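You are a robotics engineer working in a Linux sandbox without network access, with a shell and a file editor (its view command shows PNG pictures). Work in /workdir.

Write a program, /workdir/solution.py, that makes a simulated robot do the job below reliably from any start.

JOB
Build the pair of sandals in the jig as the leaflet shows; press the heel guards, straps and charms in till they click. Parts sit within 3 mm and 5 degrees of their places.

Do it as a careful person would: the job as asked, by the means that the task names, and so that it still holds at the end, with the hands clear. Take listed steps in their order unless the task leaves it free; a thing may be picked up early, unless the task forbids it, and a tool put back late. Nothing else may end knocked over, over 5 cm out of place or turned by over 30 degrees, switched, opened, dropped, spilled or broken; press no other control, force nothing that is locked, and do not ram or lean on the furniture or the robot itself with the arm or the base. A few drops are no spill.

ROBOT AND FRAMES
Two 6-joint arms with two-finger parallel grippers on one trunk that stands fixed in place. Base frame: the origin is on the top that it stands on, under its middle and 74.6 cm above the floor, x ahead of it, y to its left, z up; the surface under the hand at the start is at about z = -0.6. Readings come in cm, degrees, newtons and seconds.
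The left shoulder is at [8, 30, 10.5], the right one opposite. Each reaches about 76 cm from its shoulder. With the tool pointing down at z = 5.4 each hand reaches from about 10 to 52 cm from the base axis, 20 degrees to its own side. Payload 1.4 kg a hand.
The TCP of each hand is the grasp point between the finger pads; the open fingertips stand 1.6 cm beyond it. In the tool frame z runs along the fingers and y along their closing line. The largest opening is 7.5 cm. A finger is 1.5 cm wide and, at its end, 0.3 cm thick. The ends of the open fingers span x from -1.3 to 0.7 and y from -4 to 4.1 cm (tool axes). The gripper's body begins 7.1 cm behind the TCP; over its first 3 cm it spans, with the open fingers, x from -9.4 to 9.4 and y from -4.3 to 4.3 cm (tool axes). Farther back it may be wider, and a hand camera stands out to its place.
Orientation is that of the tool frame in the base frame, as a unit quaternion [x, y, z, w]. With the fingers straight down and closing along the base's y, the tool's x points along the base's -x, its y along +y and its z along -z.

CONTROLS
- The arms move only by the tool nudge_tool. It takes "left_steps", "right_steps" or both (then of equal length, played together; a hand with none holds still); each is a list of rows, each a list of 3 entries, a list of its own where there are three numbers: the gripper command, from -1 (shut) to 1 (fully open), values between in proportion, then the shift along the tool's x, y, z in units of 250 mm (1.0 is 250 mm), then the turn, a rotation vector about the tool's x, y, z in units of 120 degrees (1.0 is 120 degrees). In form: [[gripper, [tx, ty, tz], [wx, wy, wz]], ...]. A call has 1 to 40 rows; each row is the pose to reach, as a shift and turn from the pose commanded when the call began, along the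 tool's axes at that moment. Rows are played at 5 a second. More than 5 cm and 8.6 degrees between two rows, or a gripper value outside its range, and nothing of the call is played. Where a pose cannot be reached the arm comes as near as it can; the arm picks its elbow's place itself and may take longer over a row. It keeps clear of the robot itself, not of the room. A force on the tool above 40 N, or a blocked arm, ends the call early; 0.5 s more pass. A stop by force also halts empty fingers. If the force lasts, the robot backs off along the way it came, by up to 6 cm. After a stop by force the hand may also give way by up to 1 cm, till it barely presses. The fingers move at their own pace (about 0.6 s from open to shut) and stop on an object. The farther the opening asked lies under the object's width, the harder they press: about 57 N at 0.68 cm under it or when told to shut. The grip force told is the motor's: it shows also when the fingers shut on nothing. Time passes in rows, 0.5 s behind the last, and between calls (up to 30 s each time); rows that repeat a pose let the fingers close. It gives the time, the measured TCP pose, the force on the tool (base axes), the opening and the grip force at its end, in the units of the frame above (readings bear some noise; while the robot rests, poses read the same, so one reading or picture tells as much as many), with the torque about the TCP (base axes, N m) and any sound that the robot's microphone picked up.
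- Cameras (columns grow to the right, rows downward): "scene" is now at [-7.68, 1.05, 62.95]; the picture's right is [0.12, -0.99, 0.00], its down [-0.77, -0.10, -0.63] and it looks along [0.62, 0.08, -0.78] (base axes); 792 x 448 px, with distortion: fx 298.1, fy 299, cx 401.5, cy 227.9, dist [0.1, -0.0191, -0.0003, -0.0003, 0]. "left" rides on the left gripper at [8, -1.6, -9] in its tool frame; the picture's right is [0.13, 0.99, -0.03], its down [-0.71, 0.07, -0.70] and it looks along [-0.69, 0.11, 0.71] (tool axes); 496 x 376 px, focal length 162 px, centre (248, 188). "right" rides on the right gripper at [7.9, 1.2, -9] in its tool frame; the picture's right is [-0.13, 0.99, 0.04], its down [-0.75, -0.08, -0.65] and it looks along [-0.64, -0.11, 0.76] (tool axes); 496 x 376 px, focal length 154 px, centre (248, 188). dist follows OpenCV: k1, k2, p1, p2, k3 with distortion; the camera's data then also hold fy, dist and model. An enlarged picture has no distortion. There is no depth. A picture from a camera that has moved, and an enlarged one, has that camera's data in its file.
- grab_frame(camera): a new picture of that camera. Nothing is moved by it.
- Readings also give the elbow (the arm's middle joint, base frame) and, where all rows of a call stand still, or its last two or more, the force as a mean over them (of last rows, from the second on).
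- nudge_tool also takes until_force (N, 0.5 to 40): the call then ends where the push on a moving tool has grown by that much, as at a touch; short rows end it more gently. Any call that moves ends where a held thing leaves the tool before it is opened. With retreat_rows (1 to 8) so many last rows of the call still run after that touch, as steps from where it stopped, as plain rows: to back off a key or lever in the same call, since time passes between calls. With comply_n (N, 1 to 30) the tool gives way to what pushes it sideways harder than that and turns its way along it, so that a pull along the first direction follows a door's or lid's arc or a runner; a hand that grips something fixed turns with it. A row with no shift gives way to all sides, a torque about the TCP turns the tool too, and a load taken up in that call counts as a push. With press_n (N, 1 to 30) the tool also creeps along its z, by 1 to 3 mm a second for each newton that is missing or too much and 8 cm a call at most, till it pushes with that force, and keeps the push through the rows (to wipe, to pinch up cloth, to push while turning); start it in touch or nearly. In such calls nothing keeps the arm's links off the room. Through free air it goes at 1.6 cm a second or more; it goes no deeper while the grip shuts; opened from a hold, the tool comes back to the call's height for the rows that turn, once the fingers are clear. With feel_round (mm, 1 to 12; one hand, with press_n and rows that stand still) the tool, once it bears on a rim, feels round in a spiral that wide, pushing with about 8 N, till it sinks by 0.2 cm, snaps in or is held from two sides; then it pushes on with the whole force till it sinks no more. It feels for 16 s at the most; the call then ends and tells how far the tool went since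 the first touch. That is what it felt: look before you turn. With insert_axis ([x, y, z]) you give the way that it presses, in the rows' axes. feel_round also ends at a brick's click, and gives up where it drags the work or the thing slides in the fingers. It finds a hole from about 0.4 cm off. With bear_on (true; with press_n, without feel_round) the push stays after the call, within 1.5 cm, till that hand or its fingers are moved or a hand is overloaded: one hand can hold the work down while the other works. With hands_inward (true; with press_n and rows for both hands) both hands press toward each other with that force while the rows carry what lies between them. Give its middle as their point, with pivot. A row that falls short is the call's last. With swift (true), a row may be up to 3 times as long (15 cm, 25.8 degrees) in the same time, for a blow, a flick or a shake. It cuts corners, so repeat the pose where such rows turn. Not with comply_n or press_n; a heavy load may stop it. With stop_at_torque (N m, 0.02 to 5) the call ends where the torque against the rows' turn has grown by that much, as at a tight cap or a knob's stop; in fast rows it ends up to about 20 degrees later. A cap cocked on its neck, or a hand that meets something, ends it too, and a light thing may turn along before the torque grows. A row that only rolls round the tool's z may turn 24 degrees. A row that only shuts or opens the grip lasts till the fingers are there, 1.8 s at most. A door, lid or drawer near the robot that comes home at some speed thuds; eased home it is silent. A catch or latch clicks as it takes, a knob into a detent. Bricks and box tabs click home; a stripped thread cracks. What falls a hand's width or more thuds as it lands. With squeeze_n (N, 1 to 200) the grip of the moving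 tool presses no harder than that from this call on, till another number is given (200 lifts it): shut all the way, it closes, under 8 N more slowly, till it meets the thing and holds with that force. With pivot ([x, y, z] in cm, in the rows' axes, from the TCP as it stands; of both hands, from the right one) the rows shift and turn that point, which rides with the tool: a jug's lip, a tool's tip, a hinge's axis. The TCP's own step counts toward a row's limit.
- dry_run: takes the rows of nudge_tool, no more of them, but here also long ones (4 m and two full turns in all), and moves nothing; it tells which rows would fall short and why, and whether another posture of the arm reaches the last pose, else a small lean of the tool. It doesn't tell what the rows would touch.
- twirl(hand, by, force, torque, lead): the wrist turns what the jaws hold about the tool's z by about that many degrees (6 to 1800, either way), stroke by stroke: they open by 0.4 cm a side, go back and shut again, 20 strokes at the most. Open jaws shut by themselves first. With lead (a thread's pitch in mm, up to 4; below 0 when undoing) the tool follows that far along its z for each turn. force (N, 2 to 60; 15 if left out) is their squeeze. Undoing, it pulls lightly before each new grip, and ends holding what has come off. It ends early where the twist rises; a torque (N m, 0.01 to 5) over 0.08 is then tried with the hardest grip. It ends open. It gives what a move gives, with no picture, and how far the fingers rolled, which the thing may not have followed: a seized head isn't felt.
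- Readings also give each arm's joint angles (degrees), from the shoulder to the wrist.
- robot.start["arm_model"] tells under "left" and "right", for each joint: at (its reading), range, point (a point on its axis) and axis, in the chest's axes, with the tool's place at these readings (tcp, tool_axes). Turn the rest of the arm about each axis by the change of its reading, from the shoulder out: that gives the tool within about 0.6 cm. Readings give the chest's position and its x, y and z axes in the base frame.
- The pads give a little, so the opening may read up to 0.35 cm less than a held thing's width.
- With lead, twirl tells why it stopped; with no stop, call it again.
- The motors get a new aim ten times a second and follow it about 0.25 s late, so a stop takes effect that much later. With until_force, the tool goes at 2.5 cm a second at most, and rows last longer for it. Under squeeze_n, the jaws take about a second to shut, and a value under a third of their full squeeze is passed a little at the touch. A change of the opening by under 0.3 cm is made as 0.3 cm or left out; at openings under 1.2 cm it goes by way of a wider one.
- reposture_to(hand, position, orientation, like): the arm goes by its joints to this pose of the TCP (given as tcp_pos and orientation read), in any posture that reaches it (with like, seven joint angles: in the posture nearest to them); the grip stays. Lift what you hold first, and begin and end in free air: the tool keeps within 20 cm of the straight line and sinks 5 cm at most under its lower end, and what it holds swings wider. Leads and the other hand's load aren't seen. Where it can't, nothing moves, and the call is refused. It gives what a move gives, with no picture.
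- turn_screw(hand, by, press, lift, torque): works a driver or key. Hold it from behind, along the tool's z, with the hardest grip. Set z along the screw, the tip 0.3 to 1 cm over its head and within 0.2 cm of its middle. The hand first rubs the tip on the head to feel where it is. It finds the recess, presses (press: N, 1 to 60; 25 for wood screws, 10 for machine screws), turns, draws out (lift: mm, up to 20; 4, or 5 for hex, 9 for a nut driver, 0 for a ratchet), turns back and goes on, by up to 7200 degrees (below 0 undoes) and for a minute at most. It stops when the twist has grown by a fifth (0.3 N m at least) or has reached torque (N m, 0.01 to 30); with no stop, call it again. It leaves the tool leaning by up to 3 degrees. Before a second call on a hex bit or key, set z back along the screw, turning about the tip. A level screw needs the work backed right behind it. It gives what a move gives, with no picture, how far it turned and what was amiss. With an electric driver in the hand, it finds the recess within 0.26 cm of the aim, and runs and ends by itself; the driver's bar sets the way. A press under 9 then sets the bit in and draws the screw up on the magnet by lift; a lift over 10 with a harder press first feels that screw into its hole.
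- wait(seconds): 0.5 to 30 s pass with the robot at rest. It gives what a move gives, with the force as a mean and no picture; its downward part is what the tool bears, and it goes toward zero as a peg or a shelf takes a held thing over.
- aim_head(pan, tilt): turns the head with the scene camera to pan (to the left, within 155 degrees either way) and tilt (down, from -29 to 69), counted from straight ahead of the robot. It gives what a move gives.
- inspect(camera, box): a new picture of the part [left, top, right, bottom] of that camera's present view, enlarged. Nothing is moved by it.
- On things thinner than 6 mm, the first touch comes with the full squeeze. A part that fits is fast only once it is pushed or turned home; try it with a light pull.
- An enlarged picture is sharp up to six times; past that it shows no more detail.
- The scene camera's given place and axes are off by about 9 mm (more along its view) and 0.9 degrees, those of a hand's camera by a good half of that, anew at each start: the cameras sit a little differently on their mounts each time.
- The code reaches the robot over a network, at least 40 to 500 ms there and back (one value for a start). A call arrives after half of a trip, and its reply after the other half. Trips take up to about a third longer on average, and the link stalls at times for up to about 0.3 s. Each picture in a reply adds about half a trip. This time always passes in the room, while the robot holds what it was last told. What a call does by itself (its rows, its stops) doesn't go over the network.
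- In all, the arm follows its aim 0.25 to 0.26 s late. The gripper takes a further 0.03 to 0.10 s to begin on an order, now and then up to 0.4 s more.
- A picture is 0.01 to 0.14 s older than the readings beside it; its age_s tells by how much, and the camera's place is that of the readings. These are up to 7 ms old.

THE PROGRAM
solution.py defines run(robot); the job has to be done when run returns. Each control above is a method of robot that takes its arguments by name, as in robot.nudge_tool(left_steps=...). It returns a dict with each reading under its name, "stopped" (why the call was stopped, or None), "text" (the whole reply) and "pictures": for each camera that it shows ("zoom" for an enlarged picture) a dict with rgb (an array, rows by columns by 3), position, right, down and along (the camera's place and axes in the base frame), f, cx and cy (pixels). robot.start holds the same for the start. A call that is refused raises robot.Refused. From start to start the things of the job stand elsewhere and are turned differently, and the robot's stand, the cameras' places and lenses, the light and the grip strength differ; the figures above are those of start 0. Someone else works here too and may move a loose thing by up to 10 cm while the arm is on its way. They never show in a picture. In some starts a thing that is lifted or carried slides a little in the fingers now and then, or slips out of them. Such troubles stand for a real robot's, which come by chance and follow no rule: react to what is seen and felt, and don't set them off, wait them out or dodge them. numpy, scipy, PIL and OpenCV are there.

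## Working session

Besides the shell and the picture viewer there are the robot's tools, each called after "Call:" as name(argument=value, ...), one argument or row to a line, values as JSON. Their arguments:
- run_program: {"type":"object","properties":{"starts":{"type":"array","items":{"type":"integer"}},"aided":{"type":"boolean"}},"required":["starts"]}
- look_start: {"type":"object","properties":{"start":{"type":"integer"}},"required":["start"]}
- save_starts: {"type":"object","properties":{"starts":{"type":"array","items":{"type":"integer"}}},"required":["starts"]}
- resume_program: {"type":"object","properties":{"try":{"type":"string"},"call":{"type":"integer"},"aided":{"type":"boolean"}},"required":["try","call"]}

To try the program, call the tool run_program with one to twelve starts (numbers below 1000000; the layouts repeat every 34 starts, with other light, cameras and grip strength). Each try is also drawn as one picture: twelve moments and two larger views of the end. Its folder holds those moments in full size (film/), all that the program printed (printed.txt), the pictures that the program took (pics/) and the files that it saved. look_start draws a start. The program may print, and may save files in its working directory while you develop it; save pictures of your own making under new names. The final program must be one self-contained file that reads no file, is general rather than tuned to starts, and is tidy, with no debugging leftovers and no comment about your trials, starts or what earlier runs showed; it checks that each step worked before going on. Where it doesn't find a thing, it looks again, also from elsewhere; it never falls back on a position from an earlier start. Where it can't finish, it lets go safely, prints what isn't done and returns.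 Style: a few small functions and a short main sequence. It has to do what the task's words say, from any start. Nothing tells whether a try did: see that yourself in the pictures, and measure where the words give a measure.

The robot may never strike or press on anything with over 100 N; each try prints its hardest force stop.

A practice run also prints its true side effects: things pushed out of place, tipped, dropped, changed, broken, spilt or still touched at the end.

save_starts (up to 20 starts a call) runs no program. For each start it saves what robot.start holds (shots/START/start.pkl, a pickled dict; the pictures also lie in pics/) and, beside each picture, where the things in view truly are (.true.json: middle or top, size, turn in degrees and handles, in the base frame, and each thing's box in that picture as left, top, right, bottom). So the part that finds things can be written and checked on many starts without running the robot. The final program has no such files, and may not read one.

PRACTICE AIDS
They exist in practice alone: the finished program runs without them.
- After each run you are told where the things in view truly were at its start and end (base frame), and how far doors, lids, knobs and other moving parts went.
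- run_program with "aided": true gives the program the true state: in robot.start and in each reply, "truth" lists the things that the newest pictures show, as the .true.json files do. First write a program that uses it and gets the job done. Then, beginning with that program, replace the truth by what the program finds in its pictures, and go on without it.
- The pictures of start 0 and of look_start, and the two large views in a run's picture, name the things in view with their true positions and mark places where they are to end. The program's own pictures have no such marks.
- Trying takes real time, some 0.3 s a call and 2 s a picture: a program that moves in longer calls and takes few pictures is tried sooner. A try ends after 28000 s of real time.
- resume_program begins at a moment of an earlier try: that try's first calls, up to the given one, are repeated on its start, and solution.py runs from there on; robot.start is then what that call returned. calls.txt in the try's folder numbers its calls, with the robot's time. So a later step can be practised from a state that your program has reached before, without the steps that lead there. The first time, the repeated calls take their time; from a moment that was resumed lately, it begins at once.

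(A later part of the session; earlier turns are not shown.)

```bash
cd /workdir && cat src/8_grasps.py
```

```text
# ------------------------------------------------------------------ choosing grasps

# By kind: squeeze (N), force that presses it home (N), height of the approach, how far short of its seat it is let go
Handling = namedtuple('Handling', 'squeeze force rise short')
HANDLING = {'sole': Handling(14, 6, 2.4, 0), 'cushion': Handling(9, 6, 1.8, .5), 'footbed': Handling(10, 6, 1.8, .27),
            'guard': Handling(6, 34, 3.4, .5), 'strap': Handling(6, 34, 2.4, .4), 'charm': Handling(200, 34, 2.2, 0)}
# Where on the pads a part may sit: x in the tool's frame, distance from the tip, cost
PADS = [(.07, .75, 0), (.07, .42, .2), (.07, .28, .5), (.4, .23, 1), (-.3, .23, 1)]
DEEP_PADS = [(.07, 1.5, 0), (.07, 1.1, .7)]
Grasps = namedtuple('Grasps', 'pose width opening cost')
Place = namedtuple('Place', 'host T cost short is_seat', defaults=(0, 0, False))
Move = namedtuple('Move', 'cost arm grasp width opening place')


def opposite_sides(outline, z, step):
    """Pinches across an outline that will not slip."""
    for angle in np.arange(0, 180, step):
        R = turn('z', angle)[:2, :2]
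        along, aside = (outline @ R).T
        a, b = aside[along > along.max() - .03], aside[along < along.min() + .03]
        skew = max(a.min() - b.max(), b.min() - a.max(), 0) / np.ptp(along)
        if skew < .4:
            centre = R @ ((along.max() + along.min()) / 2, (a.mean() + b.mean()) / 2)
            yield (*centre, z), angle, np.ptp(along), 8 * skew + .7 * (max(np.ptp(a), np.ptp(b)) < .25 * np.ptp(along)) + np.ptp(along) / 2


def pinches(part):
    """Where the fingers may close on a part: the point between them, their direction about z, the width and a cost."""
    top, outline = part.mesh.hull[:, 2].max(), part.mesh.hull[:, :2]
    if part.kind == 'charm':
        heights = (.47, .6 if tilt(part.T) < 135 else .27)
        return [(*pinch, cost + extra) for z, extra in zip(heights, (0, .7)) for *pinch, cost in opposite_sides(outline, z, 9)]
    if part.kind == 'cushion':
        return list(opposite_sides(outline, top - .1, 15))
    if part.kind == 'footbed':
        return [((0, y, top - .15), 0, 4.9, abs(y - .5) / 3) for y in (-1, .5, 2, 3.5)]
    if part.kind == 'sole':
        sides = [[np.interp(y, *side[np.argsort(side[:, 1])].T[::-1]) for side in (outline[outline[:, 0] < 0], outline[outline[:, 0] > 0])]
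                 for y in (-1, -2.5, -4)]
        return [(((a + b) / 2, y, -.4), 0, b - a, -y / 4) for y, (a, b) in zip((-1, -2.5, -4), sides)]
    if part.kind == 'guard':
        return [((0, -.44, top / 2 + z), 0, 4.89, abs(z) / 2) for z in (-1.3, -.6, 0, .6, 1.3)]
    return [((0, .3, 2.3), 0, 5.84, 4), ((0, 0, top - 1), 90, 5.6, 0)]


def make_grasps(points, pitches, pads, margins):
    """Poses of the tool in a part's frame."""
    rows = [(pose(point) @ turn('z', angle + flip) @ turn('y', 180 + pitches) @ pose((-x, 0, depth - TIP)),
             width, min(WIDEST, width + 2 * margin), cost + pad_cost + 4 * (margins[0] - margin))
            for (point, angle, width, cost), flip, (x, depth, pad_cost), margin in itertools.product(points, (-90, 90), pads, margins)]
    poses, *others = zip(*rows)
    return Grasps(np.concatenate(poses), *(np.repeat(column, len(pitches)) for column in others))


def deepened(grasps, corners):
    """The grasps, pushed on till each fingertip has passed the corner that it will close on."""
    _, across, along = np.moveaxis(move(inv(grasps.pose), corners), -1, 0)
    contacts = [np.where(side > side.max(1, keepdims=True) - .03, along, np.inf).min(1) for side in (across, -across)]
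    return grasps._replace(pose=grasps.pose @ pose(np.outer((np.max(contacts, 0) + .22 - TIP).clip(0), (0, 0, 1))))


def grasps_of(part):
    most = 42 if len(part.rests) == 1 else 180
    pitches = np.arange(-most, min(most + 1, 180), 5. if part.kind == 'guard' else 6.)
    if part.kind == 'charm':
        return deepened(make_grasps(pinches(part), pitches, PADS[1:], (.55, .3)), part.mesh.hull)
    if part.kind != 'guard':
        return make_grasps(pinches(part), pitches, PADS, (.55, .3))
    across = make_grasps(pinches(part), pitches, DEEP_PADS, (.55, .3))  # it turns out of a shallow pinch
    along = make_grasps([((-GUARD_HEIGHT / 2, y, x), 0, GUARD_HEIGHT, 3) for x, y in arc(2.35, 205, 335, 3)], pitches, PADS[:1], (.55, .3))
    return Grasps(*map(np.concatenate, zip(across, along._replace(pose=turn('y', 90) @ along.pose))))


def selected(grasps, which):
    return Grasps(*(column[which] for column in grasps))


def workable(arm, places, grasps, costs, room, rise, enough=np.inf, one_per=None):
    """Adds to the costs, by place and grasp, what it takes to get the hand there; infinite where that cannot be done.

    The cheapest pairs are tried first, till there are enough, and if asked only till there is one per 'place' or 'grasp'.
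    """
    downward, sideways = (places[:, 2, :3] @ grasps.pose[:, :3, axis].T for axis in (2, 1))
    pairs = np.argwhere(np.isfinite(costs) & (downward < -.5) & ((abs(sideways) < .45) | (grasps.opening == 0)))
    i, k = pairs[RANDOM.permutation(len(pairs))[:20000]].T
    T, totals = places[i] @ grasps.pose[k], np.full(costs.shape, np.inf)
    q = arm.joints(np.array([T, lift(rise) @ T]))
    slack = arm.leeway(q).min(0)
    cost = costs[i, k] + 4 * (1 + downward[i, k]) + 4 * abs(sideways[i, k]) + (10 - slack).clip(0) / 5
    order, key = np.flatnonzero(slack > 3), {'place': i, 'grasp': k, None: np.arange(len(i))}[one_per]
    order = order[room.headroom(room.wide, move(T[order], BODY_CORNERS)) > -.1]
    order = order[np.argsort(cost[order])]
    while len(order) and enough > 0:
        n = order[:200]
        fingers = move(T[n], finger_points(grasps.opening[k[n]]))
        free = np.minimum(room.headroom(room.fine, fingers), room.headroom(room.wide, move(T[n], BODY)) - .2)
        cost[n] += 4 * (.3 - free).clip(0) + (.3 - room.headroom(room.wide, fingers)).clip(0, .5)
        n = n[free > .04]
        n = n[arm_is_clear(arm, q[:, n], room).all(0)]
        totals[i[n], k[n]] = cost[n]
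        order, enough = order[200:][~np.isin(key[order[200:]], key[n])], enough - len(n)
    return totals


def leaning(T, axis, lean):
    """The pose, tipped about one of its own axes."""
    return T @ pose(R=spin(np.multiply.outer(lean, axis)))


def tipped_back(part, seat, ahead, height, lean):
    """A heel guard's pose over its slot, leaning back on its foot."""
    foot = pose(move(seat, part.mesh.middle) + (0, -1, -GUARD_HEIGHT / 2))
    return pose((0, ahead, part.entry + height)) @ foot @ turn('x', lean) @ inv(foot) @ seat


def present_hold(arm):
    return Grasps(arm.grasp[None], np.array([arm.span]), np.array([arm.width + .4]), np.zeros(1))


def ways_to_take(arm, part, room):
    if arm.load:
        return present_hold(arm)
    T, grasps = part.T, grasps_of(part)
    costs = grasps.cost + norm(T[:3, 3] - arm.base[:3, 3]) / 30
    alike = [norm(angles(inv(hold) @ grasps.pose), axis=1) < 10 for side, hold in part.failed_holds[-8:] if side == arm.side]
    costs += .5 * len(alike) + np.array([0, 3, np.inf])[np.minimum(sum(alike), 2)]
    costs = workable(arm, T[None], grasps, costs[None], room, HANDLING[part.kind].rise)[0]
    return selected(grasps._replace(cost=costs), np.isfinite(costs))


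def handling_costs(arm, part, places, grasps, room, **limits):
    """By place and grasp: the cost of holding the part there."""
    _, poses, costs, short, is_seat = map(np.array, zip(*places))
    too_narrow = np.outer(is_seat, abs(grasps.pose[:, 0, 1]) > .7) & (part.kind == 'strap')  # squeezed across, it misses its slots
    costs = np.where(too_narrow, np.inf, costs[:, None] + grasps.cost)
    if part.kind == 'charm' and is_seat.all():  # only an upright hand can press it home
        costs += 3 * (grasps.pose[:, 2, 2] > -.94)
    if part.kind == 'guard' and is_seat.all():
        for lean in (7, 14):
            costs += 4 * np.isinf(workable(arm, tipped_back(part, poses, -.3, .3, lean), grasps, costs, room, .3))
    return workable(arm, pose(np.outer(short, (0, 0, 1))) @ poses, grasps, costs, room, HANDLING[part.kind].rise, **limits)


def moves(arms, part, places, room):
    """For the places that the part can be taken to: the best move to each, the cheapest first."""
    found = []
    for arm in arms:
        grasps = ways_to_take(arm, part, room)
        if len(grasps.pose) and places:
            costs = handling_costs(arm, part, places, grasps, room, enough=400)
            found += [Move(row[k], arm, grasps.pose[k], grasps.width[k], grasps.opening[k], place)
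                      for place, row, k in zip(places, costs, costs.argmin(1)) if np.isfinite(row[k])]
    return sorted(found, key=lambda option: option.cost)


def seat_places(part):
    seats = part.seats[(tilt(part.seats) < 90) | (part.kind == 'guard' and not part.turned_over)]
    return [Place(part.host, T, 0, HANDLING[part.kind].short, True) for T in seats]


def awkwardness(part, poses):
    """How far these poses are turned from the part's seat."""
    between = inv(part.seat @ part.symmetry[:1 if part.turned_over else None])[:, None] @ poses
    turned = np.degrees(np.arccos(((np.trace(between[..., :3, :3], axis1=-2, axis2=-1) - 1) / 2).clip(-1, 1)))
    return (tilt(between) / 15 + turned / 90).min(0)


def table_places(part, arms, room):
    """Free places on the table, in front of the robot, where the part may be laid down."""
    spots = Chart(TABLE[0] + 10, (TABLE[1, 0] - 10, 20), 4).points().reshape(-1, 3) + (*RANDOM.uniform(-2, 2, 2), 0)
    clearance = Room.chart.lookup(ndimage.distance_transform_edt(room.fine == 0), spots) * Room.chart.step
    reach = np.array([abs(norm((spots - arm.base[:3, 3])[:, :2], axis=1) - 32) for arm in arms])
    costs = reach.min(0) / 8 + norm(spots, axis=1) / 25 + (11 - clearance).clip(0) / 3
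    good = np.flatnonzero((clearance > 3) & (move(inv(arms[0].stand), spots)[:, 0] > 14))
    for_each_and_all = (costs + np.vstack([reach, reach.max(0)]) / 5)[:, good] + RANDOM.uniform(0, 1.5, len(good))
    chosen = np.unique(good[np.argsort(for_each_and_all)[:, :4]])
    rests = [alike for rest in part.rests for alike in sorted(part.symmetry[:, :3, :3] @ rest, key=part.T[2, :3].dot)[:2]]
    turns = orientations(np.unique(np.round(rests, 6), axis=0), folds(1), 30) @ pose(-part.mesh.middle)
    turns[:, 2, 3] -= move(turns, part.mesh.hull)[..., 2].min(1)
    poses = (pose(spots[chosen])[:, None] @ turns).reshape(-1, 4, 4)
    samples = part.mesh.points[::len(part.mesh.points) // 60] - part.mesh.middle
    footprint = part.mesh.middle + np.vstack([samples * .4, samples + .5 * unit(samples)])
    free = Room.chart.lookup(room.wide, move(poses, footprint)).max(1) == 0
    shaky = [max(0, 12 - steadiness(part.mesh, -T[2, :3])) for T in turns]
    costs = np.add.outer(costs[chosen], shaky).ravel() + awkwardness(part, poses) + RANDOM.uniform(2, 3, len(poses))
    return [Place(None, T, cost) for T, cost in zip(poses[free], costs[free])]


def hole_places(part):
    """A charm can stand in its hole, turned any way, while the hand takes a new hold."""
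    poses = part.seats[0] @ turn('z', np.arange(0, 360, 15))
    return [Place(part.host, T, cost + RANDOM.uniform(9, 10), .3) for T, cost in zip(poses, awkwardness(part, poses))]


def slanted(part, place):
    """Ways to let a part go at a slant, from which it sinks onto a place where it lies on its side."""
    along = place.T[:3, 2]
    across = np.cross((0, 0, 1), along)
    for slant in {'charm': [12 * across], 'guard': [42 * across, 90 * along, -90 * along]}.get(part.kind, []):
        T = nudged(place.T @ pose(part.mesh.middle), np.r_[0, 0, 0, slant]) @ pose(-part.mesh.middle)
        if abs(along[2]) < .1:
            yield place._replace(T=lift(-move(T, part.mesh.hull)[:, 2].min()) @ T, cost=place.cost + 3 + norm(slant) / 10)


def stages(arms, part, room):
    """The part's seat, and then the places from which it takes one, two and three moves to get there."""
    goals = seat_places(part)
    yield goals
    places = table_places(part, arms, room) + (hole_places(part) if part.kind == 'charm' else [])
    grasps = grasps_of(part)
    fit_now = np.isfinite([workable(arm, part.T[None], grasps, grasps.cost[None], room, 1)[0] for arm in arms]).any(0)
    grasps = selected(grasps, fit_now | (RANDOM.permutation(len(grasps.pose)) < 6000))
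    for _ in range(3):
        costs = np.full(len(places), np.inf)
        for arm in arms if goals else []:
            onward = handling_costs(arm, part, goals, grasps, room, one_per='grasp').min(0)
            useful = selected(grasps._replace(cost=onward), np.isfinite(onward))
            costs = np.minimum(costs, handling_costs(arm, part, places, useful, room, one_per='place').min(1, initial=np.inf))
        goals = [place._replace(cost=cost) for place, cost in zip(places, costs) if np.isfinite(cost)]
        goals += [other for place in goals for other in slanted(part, place)]
        yield goals


def next_move(bench, part):
    """The first of the fewest moves that take the part to its seat, if there are any."""
    room = bench.room(part)
    if any(len(ways_to_take(arm, part, room).pose) for arm in bench.arms):
        for goals in stages(bench.arms, part, room):
            for plan in moves(bench.arms, part, goals, room):
                return plan


def free_slides(bench, part, room):
    """Steps by which a part can slide, with costs that are lower the easier it is to get at afterwards."""
    outline, foot = ring(part.outline, 0), move(part.T, part.mesh.hull)[:, 2].min()
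    rim = np.linspace(outline, np.roll(outline, 1, 0), 8).reshape(-1, 3) + (0, 0, foot)
    core = rim - .4 * unit(rim - rim.mean(0))
    space = ndimage.distance_transform_edt(room.fine == 0) * Room.chart.step
    for way, length in itertools.product(ring(circle(1, 24), 0), (2, 4.5, 8)):
        end = part.middle + length * way
        overlaps = (Room.chart.lookup(room.fine, core + way * np.linspace(0, length, 14)[:, None, None]) > foot + .1).sum(1)
        to_edge = [np.min([rim[:, :2] + step - TABLE[0], TABLE[1] - rim[:, :2] - step]) for step in (0, length * way[:2])]
        if np.diff(overlaps).max() <= 0 and overlaps[-1] == 0 and to_edge[1] > min(to_edge[0], 5):
            reach = min(abs(norm((end - arm.base[:3, 3])[:2]) - 32) for arm in bench.arms)
            yield length * way, 2 * max(reach, 10) - 2 * min(Room.chart.lookup(space, end), 3.5) - length / 2 + RANDOM.uniform(0, 3)


def touch_points(part, way):
    """Where the shut fingertips may start to push a part this way, with costs. A guard on its back rocks if pushed across."""
    corners = move(part.T, part.mesh.hull) - part.middle
    sides = ConvexHull(corners[:, :2]).equations
    *normal, offset = sides[(sides[:, :2] @ way[:2] / sides[:, 2]).argmax()]
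    behind = part.middle - way * offset / (way[:2] @ normal) + (0, 0, corners[:, 2].min())
    cost = part.mesh.size * (1 - (way[:2] @ normal) ** 2) + 16 * (part.kind == 'guard') * np.cross(way, part.T[:3, 2])[2] ** 2
    return [(behind - back * way, cost + 2 * abs(back - 1.2), back) for back in (.7, 1.2, 2, 3)]


def pushes(arm, part, slides, room, without):
    """For each slide that the arm can make, the best way: the cost, the arm, its tool's first pose and step, and the part's step."""
    options = [(point, step + (back - .4) * unit(step), cost + extra) for step, cost in slides for point, extra, back in touch_points(part, unit(step))]
    points, steps, costs = map(np.array, zip(*options))
    outward = np.interp(norm((part.middle - arm.base[:3, 3])[:2]), (8, 20, 40, 60), (-35, 0, 0, 35))
    aside, lean, twist = RANDOM.uniform((-50, outward - 24, -120), (50, outward + 24, 120), (600, 3)).T
    poses = turn('z', aside) @ natural(arm, part.middle, lean, twist) @ pose((-.07, 0, -TIP))
    poses[:, 2, 3] += .35 - move(poses, SHUT_TIPS)[..., 2].min(1)
    grasps = Grasps(poses, *np.zeros((3, len(poses))))
    grasps = selected(grasps, arm.leeway(arm.joints(pose(part.middle) @ poses)) > 0)
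    edge_on = 1 - abs(unit(steps) @ unit(grasps.pose[:, :3, 1] * (1, 1, 0)).T)
    overhang = (-unit(steps) @ grasps.pose[:, :3, 2].T).clip(0)  # fingers that lean over a part press it down
    costs = costs[:, None] + 6 * edge_on + 40 / part.mesh.size * overhang ** 2
    totals = workable(arm, pose(points), grasps, costs, room, HANDLING[part.kind].rise, 3000)
    for share in (1, .5):
        totals[np.isinf(workable(arm, pose(points + share * steps), grasps, totals, without, 1))] = np.inf
    for (gain, _), rows in zip(slides, np.split(np.arange(len(points)), len(slides))):
        if totals[rows].min(initial=np.inf) < np.inf:
            i = rows[totals[rows].min(1).argmin()]
            yield totals[i].min(), arm, pose(points[i]) @ grasps.pose[totals[i].argmin()], steps[i], gain


def best_slide(bench, part):
    """A way to push a part to where it is easier to get at, if possible to where a hand can take it."""
    room, without, moved = bench.room(), bench.room(part), copy.copy(part)
    slides = list(free_slides(bench, part, without))
    ways = sorted((way for arm in bench.arms if slides for way in pushes(arm, part, slides, room, without)), key=lambda way: way[0])
    for way in ways[:12]:
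        moved.T = pose(way[-1]) @ part.T
        if any(len(ways_to_take(arm, moved, without).pose) for arm in bench.arms):
            return way[1:]
    return ways[0][1:] if ways else None
```

```bash
cd /workdir && cat src/9_skills.py
```

```text
# ------------------------------------------------------------------ looking

def right_way_round(strap, mesh, T, view, blockers, trust):
    """A strap's ends differ only by its tabs: the pose, turned round if these match better that way by more than the trust."""
    (_, y, z), tabs = strap.mesh.points.T, copy.copy(mesh)
    tabs.weight = mesh.weight * (z < 1.2) * ((abs(mesh.along[:, 1]) < .5) | (y > 1.7))
    scale = max(1, .06 * view.focal[0] / norm(T[:3, 3] - view.T[:3, 3]))
    kept, turned = (support(tabs, way, view, blockers, scale) for way in T @ folds(2))
    return T @ turn('z', 180 * (turned > kept + trust))


def refit(bench, arm, thing, spread, guesses=None, axes=np.eye(3), mesh=None):
    """Takes a picture and fits a thing whose pose is nearly known: the pose and the share of edges that match."""
    guesses, mesh = np.array(guesses or [thing.T]), mesh or thing.mesh
    middles, blockers = move(guesses, mesh.middle), bench.blockers(arm, thing)
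    view = arm.view(middles.mean(0), mesh.size + 1.5 + np.ptp(middles[:, 2]))
    per_cm = view.focal[0] / norm(middles[0] - view.T[:3, 3])
    scales = np.geomspace(max(3, per_cm * spread[0] / 3), max(1, per_cm * .035), 4)[[0, 1, 2, 3, 3]]
    fits = [fit(mesh, guess, [view], spread, blockers, scales, axes) for guess in guesses]
    while len(fits) < 8 and max(share for _, share in fits) < .55:
        start = nudged(guesses[0], np.kron(np.eye(2), axes) @ RANDOM.normal(0, spread))
        fits.append(fit(mesh, guesses[0], [view], spread, blockers, scales, axes, start))
    T, share = max(fits, key=lambda found: found[1])
    if len(guesses) == 1:  # a small thing's size tells little of its distance
        sight = unit(move(T, mesh.middle) - view.T[:3, 3])
        off, way = np.array([move(T, mesh.middle) - middles[0], sight]) @ axes / spread[:3]
        T = pose(-sight * (off @ way) / (way @ way + (mesh.size / .3) ** 2)) @ T
        if thing.kind == 'strap' and not thing.placed and share > .55:
            T = right_way_round(thing, mesh, T, view, blockers, .7)
    log('  refit', thing.name, share, gap(guesses[0], T)); snap(view, thing, T, blockers, None if mesh is thing.mesh else (arm.grasp, min(1, (arm.width + .03) / arm.span)))  # DEV
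    return T, share


def locate(bench, arm, host):
    """Where this hand's camera sees a thing that should stand still."""
    fits = [refit(bench, arm, host, (.15, .15, .12, .6, .6, 1))]
    if fits[0][1] < .5:
        fits.append(refit(bench, arm, host, (.45, .45, .25, 1, 1, 1.5)))
    T, share = max(fits, key=lambda found: found[1])
    displaced = share > .55 and (abs(gap(host.T, T)) > (.7, .7, .55, 5, 5, 5)).any()
    if host.host and (share < .27 or displaced):
        for part in bench.parts:
            part.placed &= part.kind != 'sole' or part not in (host, host.host)
        raise Trouble('the %s has left its place' % host.name)
    return T if share > .42 else host.T


def nearest_seat(part):
    return part.look_alike(part.seats[0], part.T)


def misfit(part):
    """How far a part is from its seat: sideways, upward at its worst corner, and turned about the vertical."""
    seat, hull = nearest_seat(part), part.mesh.hull
    off = gap(seat @ pose(part.mesh.middle), part.T @ pose(part.mesh.middle))
    return norm(off[:2]), (move(part.T, hull) - move(seat, hull))[:, 2].max(), abs(off[5]) * (len(part.symmetry) < 20)


def in_its_host(part):
    return part.host is not None and part.host.placed and misfit(part)[0] < 1.5 and misfit(part)[1] > -1


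def find_in_seat(bench, arm, part):
    """Looks whether a part stands in its seat, at whatever depth."""
    seen = locate(bench, arm, part.host) @ inv(part.host.T)
    guesses = [lift(height) @ seen @ nearest_seat(part) for height in np.arange(0, part.entry + .4, .25)]
    T, share = refit(bench, arm, part, (.15, .15, .2, 5, 5, 6), guesses)
    found = share > .5 and move(T, part.mesh.middle)[2] > move(guesses[0], part.mesh.middle)[2] - .45
    if found:
        part.T, part.seen_closely = inv(seen) @ T, True
    return found


def possible_poses(part, slanting):
    """Sets of poses that a part may have near its supposed place, at rest or leaning on something, each with how unlikely it is."""
    if part.outlines:
        turns = turn('z', heading(part.T) + np.array([-4, -2, 0, 2, 4, 176, 178, 180, 182, 184]))
        slants = pose(R=spin(np.array(list(itertools.product((-8, 0, 8), (-20, 0, 20), [0])) if slanting else [(0, 0, 0)], float)))
        return [(pose(part.middle) @ (turns[:, None] @ slants).reshape(-1, 4, 4) @ pose(-part.mesh.middle), 0)]
    if slanting:
        turns = Rotation.from_quat(RANDOM.normal(size=(4, 40 + 160 // len(part.symmetry), 4)).reshape(-1, 4)).as_matrix()
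        return [(poses, 0) for poses in np.split(pose(part.middle) @ pose(R=turns) @ pose(-part.mesh.middle), 4)]
    others = [(part.poses_at(part.middle, 12, [rest]), .1 * np.exp(-steadiness(part.mesh, rest) / 4)) for rest in part.rests]
    return [(part.T[None], 0), *others]


def recognise(bench, arm, part):
    """Searches a close picture for a part that may lie any way round near its supposed place."""
    if part.kind != 'charm' and in_its_host(part) and find_in_seat(bench, arm, part):
        return True
    reach, enough = 1.2 if part.outlines else 2, .49 if 'cloud' in part.name else .56
    view, fingers = arm.view(part.middle, part.mesh.size + 2 * reach), move(arm.tool, finger_triangles(arm.width))
    twins = [other for other in bench.loose() if other.kind == part.kind and part.outlines] or [part]
    heights, options = bench.heights(part), []
    for slanting in (False, True):
        spread = (1, 1, .3, 1, 1, 10) if part.outlines and not slanting else (1, 1, 1, 8, 8, 15)
        for one, (poses, doubt) in itertools.product(twins, possible_poses(part, slanting)):
            score, T, share = best_pose(one, poses, view, reach, spread, 2 + 3 // len(part.rests), fingers)
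            adrift = abs(hover(one, T, heights)) * (not in_its_host(part))
            worth = score - doubt - .08 * slanting - np.interp(adrift, (.25, .9), (0, .15))
            options.append((worth, max(score, min(share - .08, score + .15)) - .05 * slanting, T, one))
        _, score, T, found = max(options, key=lambda option: option[0])
        log(' recognise', part.name, '->', found.name, score, gap(part.T, T), 'tilt', tilt(T), 'low', move(T, part.mesh.hull)[:, 2].min(), 'SLANT' * slanting); snap(view, found, T)  # DEV
        if not .2 < score < enough + .1 * (part.carried and bench.jig.distance_to(part.outline) < 0):
            break
    if score > enough:
        if part.kind == 'strap':
            T = right_way_round(part, part.mesh, min(T @ folds(2), key=lambda way: norm(gap(way, part.T))), view, fingers, .15 * part.confirmed)
        T, part.T = found.look_alike(T, part.T), found.T
        bench.confirm(found, T)
    return score > enough and found is part


def examine(bench, part):
    """Looks at a part, and at what lies close to it, with a hand's camera."""
    if part.T is None:
        bench.find(part)
    for _ in range(3):
        for _, sight, q, arm in bench.viewpoints(part.middle, part.mesh.size, part.sights[-2:])[:1]:
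            part.sights.append(sight)
            with contextlib.suppress(Trouble):
                bench.go(arm, q, WIDEST)
                if recognise(bench, arm, part):
                    return [recognise(bench, arm, other) for other in bench.neighbours(part, 3) if not other.seen_closely]
    part.lose()
    raise Trouble('the %s is not where it was seen' % part.name)


# ------------------------------------------------------------------ taking and placing

def check_hold(bench, arm):
    """Measures how the part sits in the hand, where it may have turned or slid."""
    part = arm.load
    part.T = arm.tool @ inv(arm.grasp)
    mesh = part.mesh if part.kind == 'charm' else part.mesh.squashed(arm.grasp, min(1, (arm.width + .03) / arm.span))
    T, share = refit(bench, arm, part, (.15, .06, .15, 2, 4, 4), None, arm.tool[:3, :3], mesh)
    if share < .6:
        pinch = arm.tool @ lift(TIP - .5)
        swung = pinch @ turn('y', np.arange(-30, 31, 15)) @ inv(pinch) @ part.T
        guesses = [T @ turn('z', angle) for T in swung for angle in (range(-45, 46, 15) if part.kind == 'charm' else [0])]
        wider = refit(bench, arm, part, (.4, .1, .4, 6, 10, 10), guesses, arm.tool[:3, :3], mesh)
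        T, share = wider if wider[1] > share + (.18 if part.kind == 'charm' else .06) else (T, share)
    if share < .46 or arm.width < .4 * arm.span:
        raise Trouble('the %s does not sit in the hand as it should' % part.name)
    supposed, part.T, arm.grasp = part.T, T, inv(T) @ arm.tool
    if norm(gap(supposed, T)) > 120:
        raise Trouble('the %s is the wrong way round in the hand' % part.name)


def feel_beside(bench, arm, part, T):
    """Touches the surface beside a part, if the fingers get there from the pose: how much higher it is than thought."""
    room, level = bench.room(part), move(part.T, part.mesh.hull)[:, 2].min()
    points = move(T, np.vstack([finger_points(arm.width), BODY]))
    lowest = points[points[:, 2].argmin()]
    flat = room.headroom(room.wide, points) > lowest[2] - level - .05 and Room.chart.lookup(room.fine, lowest) > level - .1
    return arm.touch_down(T, level) - level if flat and lowest[2] < level + 1.2 else np.inf


def approach(bench, arm, part, grasp, opening):
    """Brings the hand over the part and takes a last look at it from there. Returns the part's pose."""
    above, supposed = lift(HANDLING[part.kind].rise) @ part.T @ grasp, part.T
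    bench.go(arm, arm.joints(above), opening)
    arm.glide(above, 4)
    T, share = refit(bench, arm, part, (.25, .25, .15, 2, 2, 5))
    if share > .58 and norm(gap(supposed, T)) < 120:
        return T
    if recognise(bench, arm, part) and (abs(gap(supposed, part.T)) < (1, 1, .5, 12, 12, 12)).all():
        return part.T
    part.seen_closely = False
    raise Trouble('the %s has moved' % part.name)


def close_in(bench, part, plan):
    """Brings the open fingers round the part, feeling for the height of a small one. Returns the part's pose."""
    arm = plan.arm
    T = approach(bench, arm, part, plan.grasp, plan.opening)
    arm.glide(lift(HANDLING[part.kind].rise - .6) @ T @ plan.grasp, 3)
    higher = feel_beside(bench, arm, part, T @ plan.grasp) if part.mesh.size < 5 and not in_its_host(part) else np.inf
    log('  felt', higher)  # DEV
    if abs(higher) < .55:
        felt = lift(part.middle[2] + higher - move(T, part.mesh.middle)[2]) @ T
        T, share = refit(bench, arm, part, (.3, .3, .04, 2, 2, 5), [felt])
        if share < .48:
            part.seen_closely = False
            raise Trouble('the %s has moved' % part.name)
    arm.settle(T @ plan.grasp, .1 if part.kind == 'charm' else .13)
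    return T


def seize(bench, part, plan):
    """Closes the fingers on a part. Returns the tool's pose."""
    arm, handling = plan.arm, HANDLING[part.kind]
    part.failed_holds.append((arm.side, plan.grasp))
    part.T = T = close_in(bench, part, plan)
    tool = arm.tool
    if part.kind == 'guard':  # held tighter, it springs from the fingers or is too narrow for its slot
        arm.grip(plan.width + .25)
        arm.grip(plan.width - (.14 if plan.place.is_seat else .45 if in_its_host(part) else .3))
    else:
        arm.pinch(handling.squeeze)
    log(' gripped', part.name, 'width', arm.width, 'of', plan.width, 'force', arm.reply[arm.side + '_gripper_force'], gap(tool, arm.tool))  # DEV
    arm.load, arm.grasp, arm.span = part, inv(T) @ tool, plan.width
    part.seen_closely, part.carried, part.sights = False, True, []
    arm.grasp = arm.grasp @ pose((0, (inv(arm.grasp) @ plan.grasp)[1, 3], 0))
    if not (.5 if part.kind == 'strap' else .8) * plan.width - .35 < arm.width < plan.width + .3:
        let_go(arm, plan.opening, handling.rise)
        raise Trouble('the fingers missed the %s' % part.name)
    return tool


def take(bench, part, plan):
    start, part.presses = seize(bench, part, plan), 0
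    plan.arm.glide(lift(HANDLING[part.kind].rise) @ start, 2)
    if in_its_host(part) and part.host is not bench.jig:
        leave_behind(bench, plan.arm, part.host, start)
    check_hold(bench, plan.arm)


def leave_behind(bench, arm, host, start):
    """Makes sure that a part has come out of its host; if the host has come along, puts both back."""
    try:
        locate(bench, arm, host)
    except Trouble:
        arm.glide(start, 4, .3)
        let_go(arm, arm.span + 1, 3)
        raise


def let_go(arm, opening, rise):
    if arm.load:
        arm.load.T, arm.load.clicked = arm.tool @ inv(arm.grasp), arm.clicked
    arm.load = None
    arm.grip(opening)
    arm.rise(rise)


def press(arm, T, point, force):
    """Presses down harder and harder, and eases off again. Tells whether anything clicked."""
    reached = 0
    for level in np.linspace(0, force, int(force // 7) + 2)[1:]:
        if not arm.clicked:
            try:
                arm.push(T, point, np.r_[np.linspace(reached, level, 4)[1:], level, level])
            except Trouble:  # the jolt of a click may stop the arm
                return arm.clicked
            reached = level
            log('  push', level, arm.reply[arm.side + '_contact_force'], gap(T, arm.tool))  # DEV
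    arm.push(T, point, np.r_[np.linspace(reached, 0, int(reached // 4) + 2)[1:], 0, 0])
    return arm.clicked


def enter(bench, arm, host, seat, force):
    """Lowers the held part into the opening of its host, stirring with this force if it catches. Returns the seat's pose."""
    part, target = arm.load, host.T @ seat
    for _ in range(4):
        arm.glide(lift(part.entry + .55) @ target @ arm.grasp, 6)
        check_hold(bench, arm)
        target = locate(bench, arm, host) @ seat
        rim = lift(part.entry) @ target @ arm.grasp
        corners = move(inv(arm.grasp), part.mesh.hull[move(target, part.mesh.hull)[:, 2].argsort()[:40]])
        deepest = move(rim, finger_points(arm.width))[:, 2].min() - move(rim, corners)[:, 2].min()
        arm.settle(lift(.25) @ rim, .09, corners)
        arm.glide(lift(-.5) @ rim, 6, .2)
        for reach in (.12, .22, 0):
            depth = (move(rim, corners) - move(arm.tool, corners))[:, 2].mean()
            log('  depth', depth, deepest, gap(rim, arm.tool))  # DEV
            if arm.clicked or depth > .25 or depth > deepest - .15 and not (reach and part.kind == 'charm'):
                return target
            if reach:
                arm.stir(lift(-depth) @ rim, move(rim, corners).mean(0), reach, 32 * reach / part.mesh.size * (part.kind != 'charm'), force)
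    raise Trouble('the %s does not go into the %s' % (part.name, host.name))


def hook_in(bench, arm, host, seat):
    """Sets a heel guard's back behind the footbed and rights it, which guides it into its slot. Returns the seat's pose."""
    part, target = arm.load, host.T @ seat
    for other in bench.parts:  # the footbed may shift meanwhile, and will be checked again
        other.placed &= other.kind != 'footbed' or other.host is not host
    leans = np.array([14., 10, 7, 3, 0])
    postures = arm.joints(tipped_back(part, target, -.3, .6, leans) @ arm.grasp)
    lean = leans[np.argmax(arm_is_clear(arm, postures, bench.room(), .3) | (leans == 0))]
    for _ in range(3):
        arm.glide(tipped_back(part, target, -.3, .6, lean) @ arm.grasp, 6)
        check_hold(bench, arm)
        target = locate(bench, arm, host) @ seat
        foot = part.mesh.hull[move(target, part.mesh.hull)[:, 2] < move(target, part.mesh.middle)[2]]
        arm.settle(tipped_back(part, target, -.3, .3, lean) @ arm.grasp, .09, move(inv(arm.grasp), foot))
        for step in (.15, .08, lean), (.1, -.45, lean), (.03, -.6, 0):
            arm.glide(tipped_back(part, target, *step) @ arm.grasp, 6, .3)
        check_hold(bench, arm)
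        depth = part.entry - (move(part.T, foot) - move(target, foot))[:, 2].max()
        log('  depth', depth, gap(target, part.T))  # DEV
        if depth > .2 and norm(gap(target, part.T)[3:]) < 12:
            return target
        arm.rise(1)
    raise Trouble('the %s does not go into the %s' % (part.name, host.name))


def put(bench, plan):
    """Carries the held part to its place, as squarely as the hand can hold it there, and lets go of it."""
    arm, part, (host, T, *_) = plan.arm, plan.arm.load, plan.place
    handling, leans = HANDLING[part.kind], np.arange(-12., 13, 2)
    poses = leaning(T, arm.grasp[:3, 1], leans)
    costs = workable(arm, lift(plan.place.short + .15) @ poses, present_hold(arm), abs(leans)[:, None], bench.room(), handling.rise - .5)[:, 0]
    lean = leans[np.minimum(costs, 99 + abs(leans)).argmin()] * (len(part.rests) > 1)
    log(' put', part.name, host and host.name, costs.min(), 'lean', lean, 'grasp off', gap(np.eye(4), inv(plan.grasp) @ arm.grasp))  # DEV
    entry = 0 if host is None else part.entry
    target = leaning(T, arm.grasp[:3, 1], lean)
    bench.go(arm, arm.joints(lift(min(handling.rise, entry + 1.5)) @ target @ arm.grasp))
    if host is None:
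        with contextlib.suppress(Trouble):
            check_hold(bench, arm)
        arm.glide(lift(-.1 - move(target, part.mesh.hull)[:, 2].min()) @ target @ arm.grasp, 8, .4)
    else:
        seat = inv(host.T) @ target
        target = hook_in(bench, arm, host, seat) if part.kind == 'guard' else enter(bench, arm, host, seat, 3 if plan.place.is_seat else 1.2)
        goal = lift(max(0, handling.short - .2)) @ target @ arm.grasp
        arm.glide(goal, 3, .3)
        if plan.place.is_seat and not handling.short:
            force = handling.force if tilt(goal) > 155 and part.kind == 'charm' else 6
            press(arm, goal, move(target, (*part.mesh.middle[:2], 0)), force)
    narrow = host is not None and part.kind == 'cushion'  # opened wider, the fingers wedge in the sole's recess
    let_go(arm, arm.span + .3 if narrow else max(plan.opening, arm.width + .6), handling.rise)
    part.T = T
    return arm


def press_on_top(bench, part):
    """Presses a part home with the fingertips, which first work it toward its seat."""
    y, opening, ways = {'guard': (-1.45, 3.5, [0]), 'strap': (.6, 0, [0, 90])}.get(part.kind, (0, 0, [0, 90]))
    top = move(part.T, (0, y, 0))
    top[2] = move(part.T, part.mesh.hull)[:, 2].max() - .5 * (part.kind == 'sole')
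    grasps = make_grasps([((0, 0, 0), way, opening, way / 90) for way in ways], np.arange(-35., 36, 5), [(.07, 0, 0)], (0,))
    grasps = grasps._replace(cost=grasps.cost + 30 * (1 + grasps.pose[:, 2, 2]))
    costs = [workable(arm, lift(.6) @ pose([top]), grasps, grasps.cost[None] + (arm is not bench.active), bench.room(), 1)[0] for arm in bench.arms]
    if not np.isfinite(costs).any():
        raise Trouble('no hand gets at the %s' % part.name)
    which, k = np.unravel_index(np.argmin(costs), np.shape(costs))
    tips = move(grasps.pose[k], finger_points(opening))
    arm, T = bench.arms[which], pose(top - tips[tips[:, 2] < tips[:, 2].min() + .06].mean(0)) @ grasps.pose[k]
    bench.go(arm, arm.joints(lift(1.5) @ T), opening)
    arm.settle(lift(.4) @ T, .12)
    arm.glide(lift(-.1) @ T, 2, .2)
    T = pose((*gap(part.T, nearest_seat(part))[:2], -.1)) @ T
    if HANDLING[part.kind].force < 10:
        arm.stir(lift(-.2) @ T, top, .2, 2)
    part.clicked |= press(arm, T, top, HANDLING[part.kind].force)
    arm.rise(2)


def press_in_hand(bench, part):
    """Takes hold of a charm that stands loose in its hole, sets it straight and presses it home."""
    seat, handling = nearest_seat(part), HANDLING[part.kind]
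    for plan in moves(bench.arms, part, [Place(part.host, seat, is_seat=True)], bench.room(part))[:1]:
        seize(bench, part, plan)
        check_hold(bench, plan.arm)
        goal = pose(gap(seat, part.T)[:3]) @ seat @ plan.arm.grasp
        plan.arm.glide(goal, 6, .3)
        press(plan.arm, goal, part.middle, handling.force)
        let_go(plan.arm, plan.opening, handling.rise)


# ------------------------------------------------------------------ the job

def carry(bench, part, plan):
    log(' direct' if plan.place.is_seat else ' aside', part.name, plan.arm.side, plan.cost, plan.place.host and plan.place.host.kind, plan.place.T[:2, 3], 'tilt', tilt(part.T), tilt(plan.place.T), 'tool', 180 - tilt(part.T @ plan.grasp), 180 - tilt(plan.place.T @ plan.grasp), 'pad', move(inv(plan.grasp), part.mesh.centre_of_mass)[::2], 'w', plan.width, plan.opening)  # DEV
    take(bench, part, plan)
    arm, part.failed_holds = put(bench, plan), []
    if plan.place.is_seat and find_in_seat(bench, arm, part) or part.clicked:
        make_fast(bench, part)


def slide(bench, part):
    """Slides a part a little way with the shut fingers, if that can be done."""
    if not part.seen_closely:
        examine(bench, part)
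    plan = best_slide(bench, part)
    if plan:
        arm, T, step, gain = plan
        log(' shove', part.name, arm.side, part.middle, step, 180 - tilt(T), 'side', T[2, 1], 'axis', abs(unit(step) @ part.T[:3, 2]))  # DEV
        start = approach(bench, arm, part, inv(part.T) @ T, 0)
        T = pose((move(start, part.mesh.middle) - part.middle) * (1, 1, 0)) @ T
        level = move(T, SHUT_TIPS)[:, 2].min() - .35
        arm.settle(T, .2)
        T = lift(np.clip(arm.touch_down(T, level) - level, -.3, .3) - .2) @ T
        log('  slide felt', move(arm.tool, finger_points(0))[:, 2].min() - level, 'tip', move(arm.tool, SHUT_TIPS)[:, 2].min() - level)  # DEV
        arm.glide(T, 2)
        arm.glide(pose(step) @ T, 2, .3)
        arm.glide(pose(step - .5 * unit(step) + (0, 0, .2)) @ T, 2)
        arm.rise(HANDLING[part.kind].rise + 1)
        arm.grip(WIDEST)
        part.seen_closely = False
        for share in (1, .2, .6):  # it may have slipped past the fingers on the way
            part.T = pose(share * gain) @ start
            if recognise(bench, arm, part):
                break
        return True


def lay_down(bench, part):
    """Carries a part to a free place on the table, if that can be done."""
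    if not part.seen_closely:
        examine(bench, part)
    room = bench.room(part)
    for plan in moves(bench.arms, part, table_places(part, bench.arms, room), room)[:1]:
        carry(bench, part, plan)
        return True


def set_aside(bench, part):
    """Moves a part to where there is more room; if no hand gets at it, a neighbour goes first."""
    near, further = bench.neighbours(part, 2), bench.neighbours(part, 13)
    ways = (lay_down, [part, *near]), (slide, [part]), (lay_down, further), (slide, further)
    if not any(way(bench, (bench.lying_on(one) or [one])[0]) for way, parts in ways for one in parts):
        raise Trouble('no hand gets at the %s' % part.name)


def near_seat(part):
    """Whether a part lies so well in its seat that pressing will bring it home."""
    aside, high, turned = misfit(part)
    limit = part.entry + {'guard': -.1, 'strap': -.1, 'charm': -.2}.get(part.kind, .4)
    jammed = part.presses > (5 if part.kind == 'guard' else 2) and (high > .28 or HANDLING[part.kind].force > 10)
    return aside < .5 and -.6 < high < limit and turned < 12 and not jammed and not (part.turned_over and tilt(part.T) > 90)


def turn_over(part):
    """A heel guard's ends look alike, but only one of them clicks: notes that it stands on the wrong one."""
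    log(' turn_over')  # DEV
    part.T, part.turned_over, part.presses = part.look_alike(part.T, part.T @ part.symmetry[int(tilt(part.T) < 90)]), True, 0


def make_fast(bench, part):
    """Presses on a part that lies in its seat, till it is home."""
    for pressed in range(3):
        aside, high, turned = misfit(part)
        log(' misfit', part.name, aside, high, turned, 'clicked', part.clicked)  # DEV
        if part.clicked or (HANDLING[part.kind].force < 10 and aside < .25 and high < .28 and turned < 4.5):
            part.T, part.placed = nearest_seat(part), True
            return
        if not near_seat(part):
            break
        if part.kind == 'guard' and (pressed and high < .5 or part.presses > 4):
            return turn_over(part)
        part.presses += 1
        (press_in_hand if part.kind == 'charm' else press_on_top)(bench, part)
        examine(bench, part)
    raise Trouble('the %s is not in its seat' % part.name)


def advance(bench, part):
    """Takes the next step that brings the part to its seat."""
    examine(bench, part)
    if part.clicked or near_seat(part):
        return make_fast(bench, part)
    for other in bench.in_the_way(part):
        return set_aside(bench, other)
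    plan = next_move(bench, part)
    return carry(bench, part, plan) if plan else set_aside(bench, part)


def free_hand(bench, arm):
    """Lays down what a hand still holds, on a free place if it can, or notes that it is lost."""
    part, room = arm.load, bench.room()
    part.T = arm.tool @ inv(arm.grasp)
    if arm.width < .1 or arm.reply[arm.side + '_gripper_force'] < .25:
        arm.load = None
        return part.lose()
    if arm.clicked:
        return let_go(arm, arm.width + .8, 2.5)
    for plan in moves([arm], part, table_places(part, [arm], room), room)[:2]:
        with contextlib.suppress(Trouble):
            return put(bench, plan) if arm.load else None
    points = np.vstack([move(inv(arm.grasp), part.mesh.points), BODY, finger_points(arm.width)])
    with contextlib.suppress(Trouble):
        arm.glide(lift(-max(room.headroom(room.fine, move(arm.tool, points)), 0)) @ arm.tool, 3)
    let_go(arm, arm.width + .8, 2.5)


def next_step(bench, parts):
    """What to do next, and to which part. All parts must be accounted for, since a stray one may lie in another's way."""
    for part in parts:
        if part.T is None or part.kind == 'charm' and not part.confirmed:
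            return examine, part
    return advance, next(part for part in parts if not part.placed)


def attempt(bench, step, part):
    """Takes a step, and tidies up after a mishap. Returns what went wrong, if anything did."""
    try:
        step(bench, part)
    except MISHAPS as trouble:
        log('TROUBLE', part.name, trouble if isinstance(trouble, Trouble) else 'CRASH ' + __import__('traceback').format_exc())  # DEV
        if bench.active.load:
            with contextlib.suppress(*MISHAPS):
                free_hand(bench, bench.active)
        return trouble


def build(bench):
    tries, trouble = Counter(), None
    while not all(part.placed for part in bench.parts):
        step, part = next_step(bench, bench.parts)
        tries[part] += 1 + 2 * (part.T is None)
        if tries[part] > 30:
            raise Trouble(trouble or 'the %s does not go into its place' % part.name)
        trouble = attempt(bench, step, part)


def run(robot):
    bench = None
    try:
        bench = Bench(robot)
        bench.prepare()
        build(bench)
    except (robot.Refused, *MISHAPS) as why:
        left = ', '.join(part.name for part in bench.parts if not part.placed) if bench else 'all parts'
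        print('Stopped: %s. Not fitted: %s.' % (why, left))
    if bench:
        with contextlib.suppress(robot.Refused, *MISHAPS):
            for arm in bench.arms:
                if arm.load:
                    free_hand(bench, arm)
        bench.raise_arms()
```

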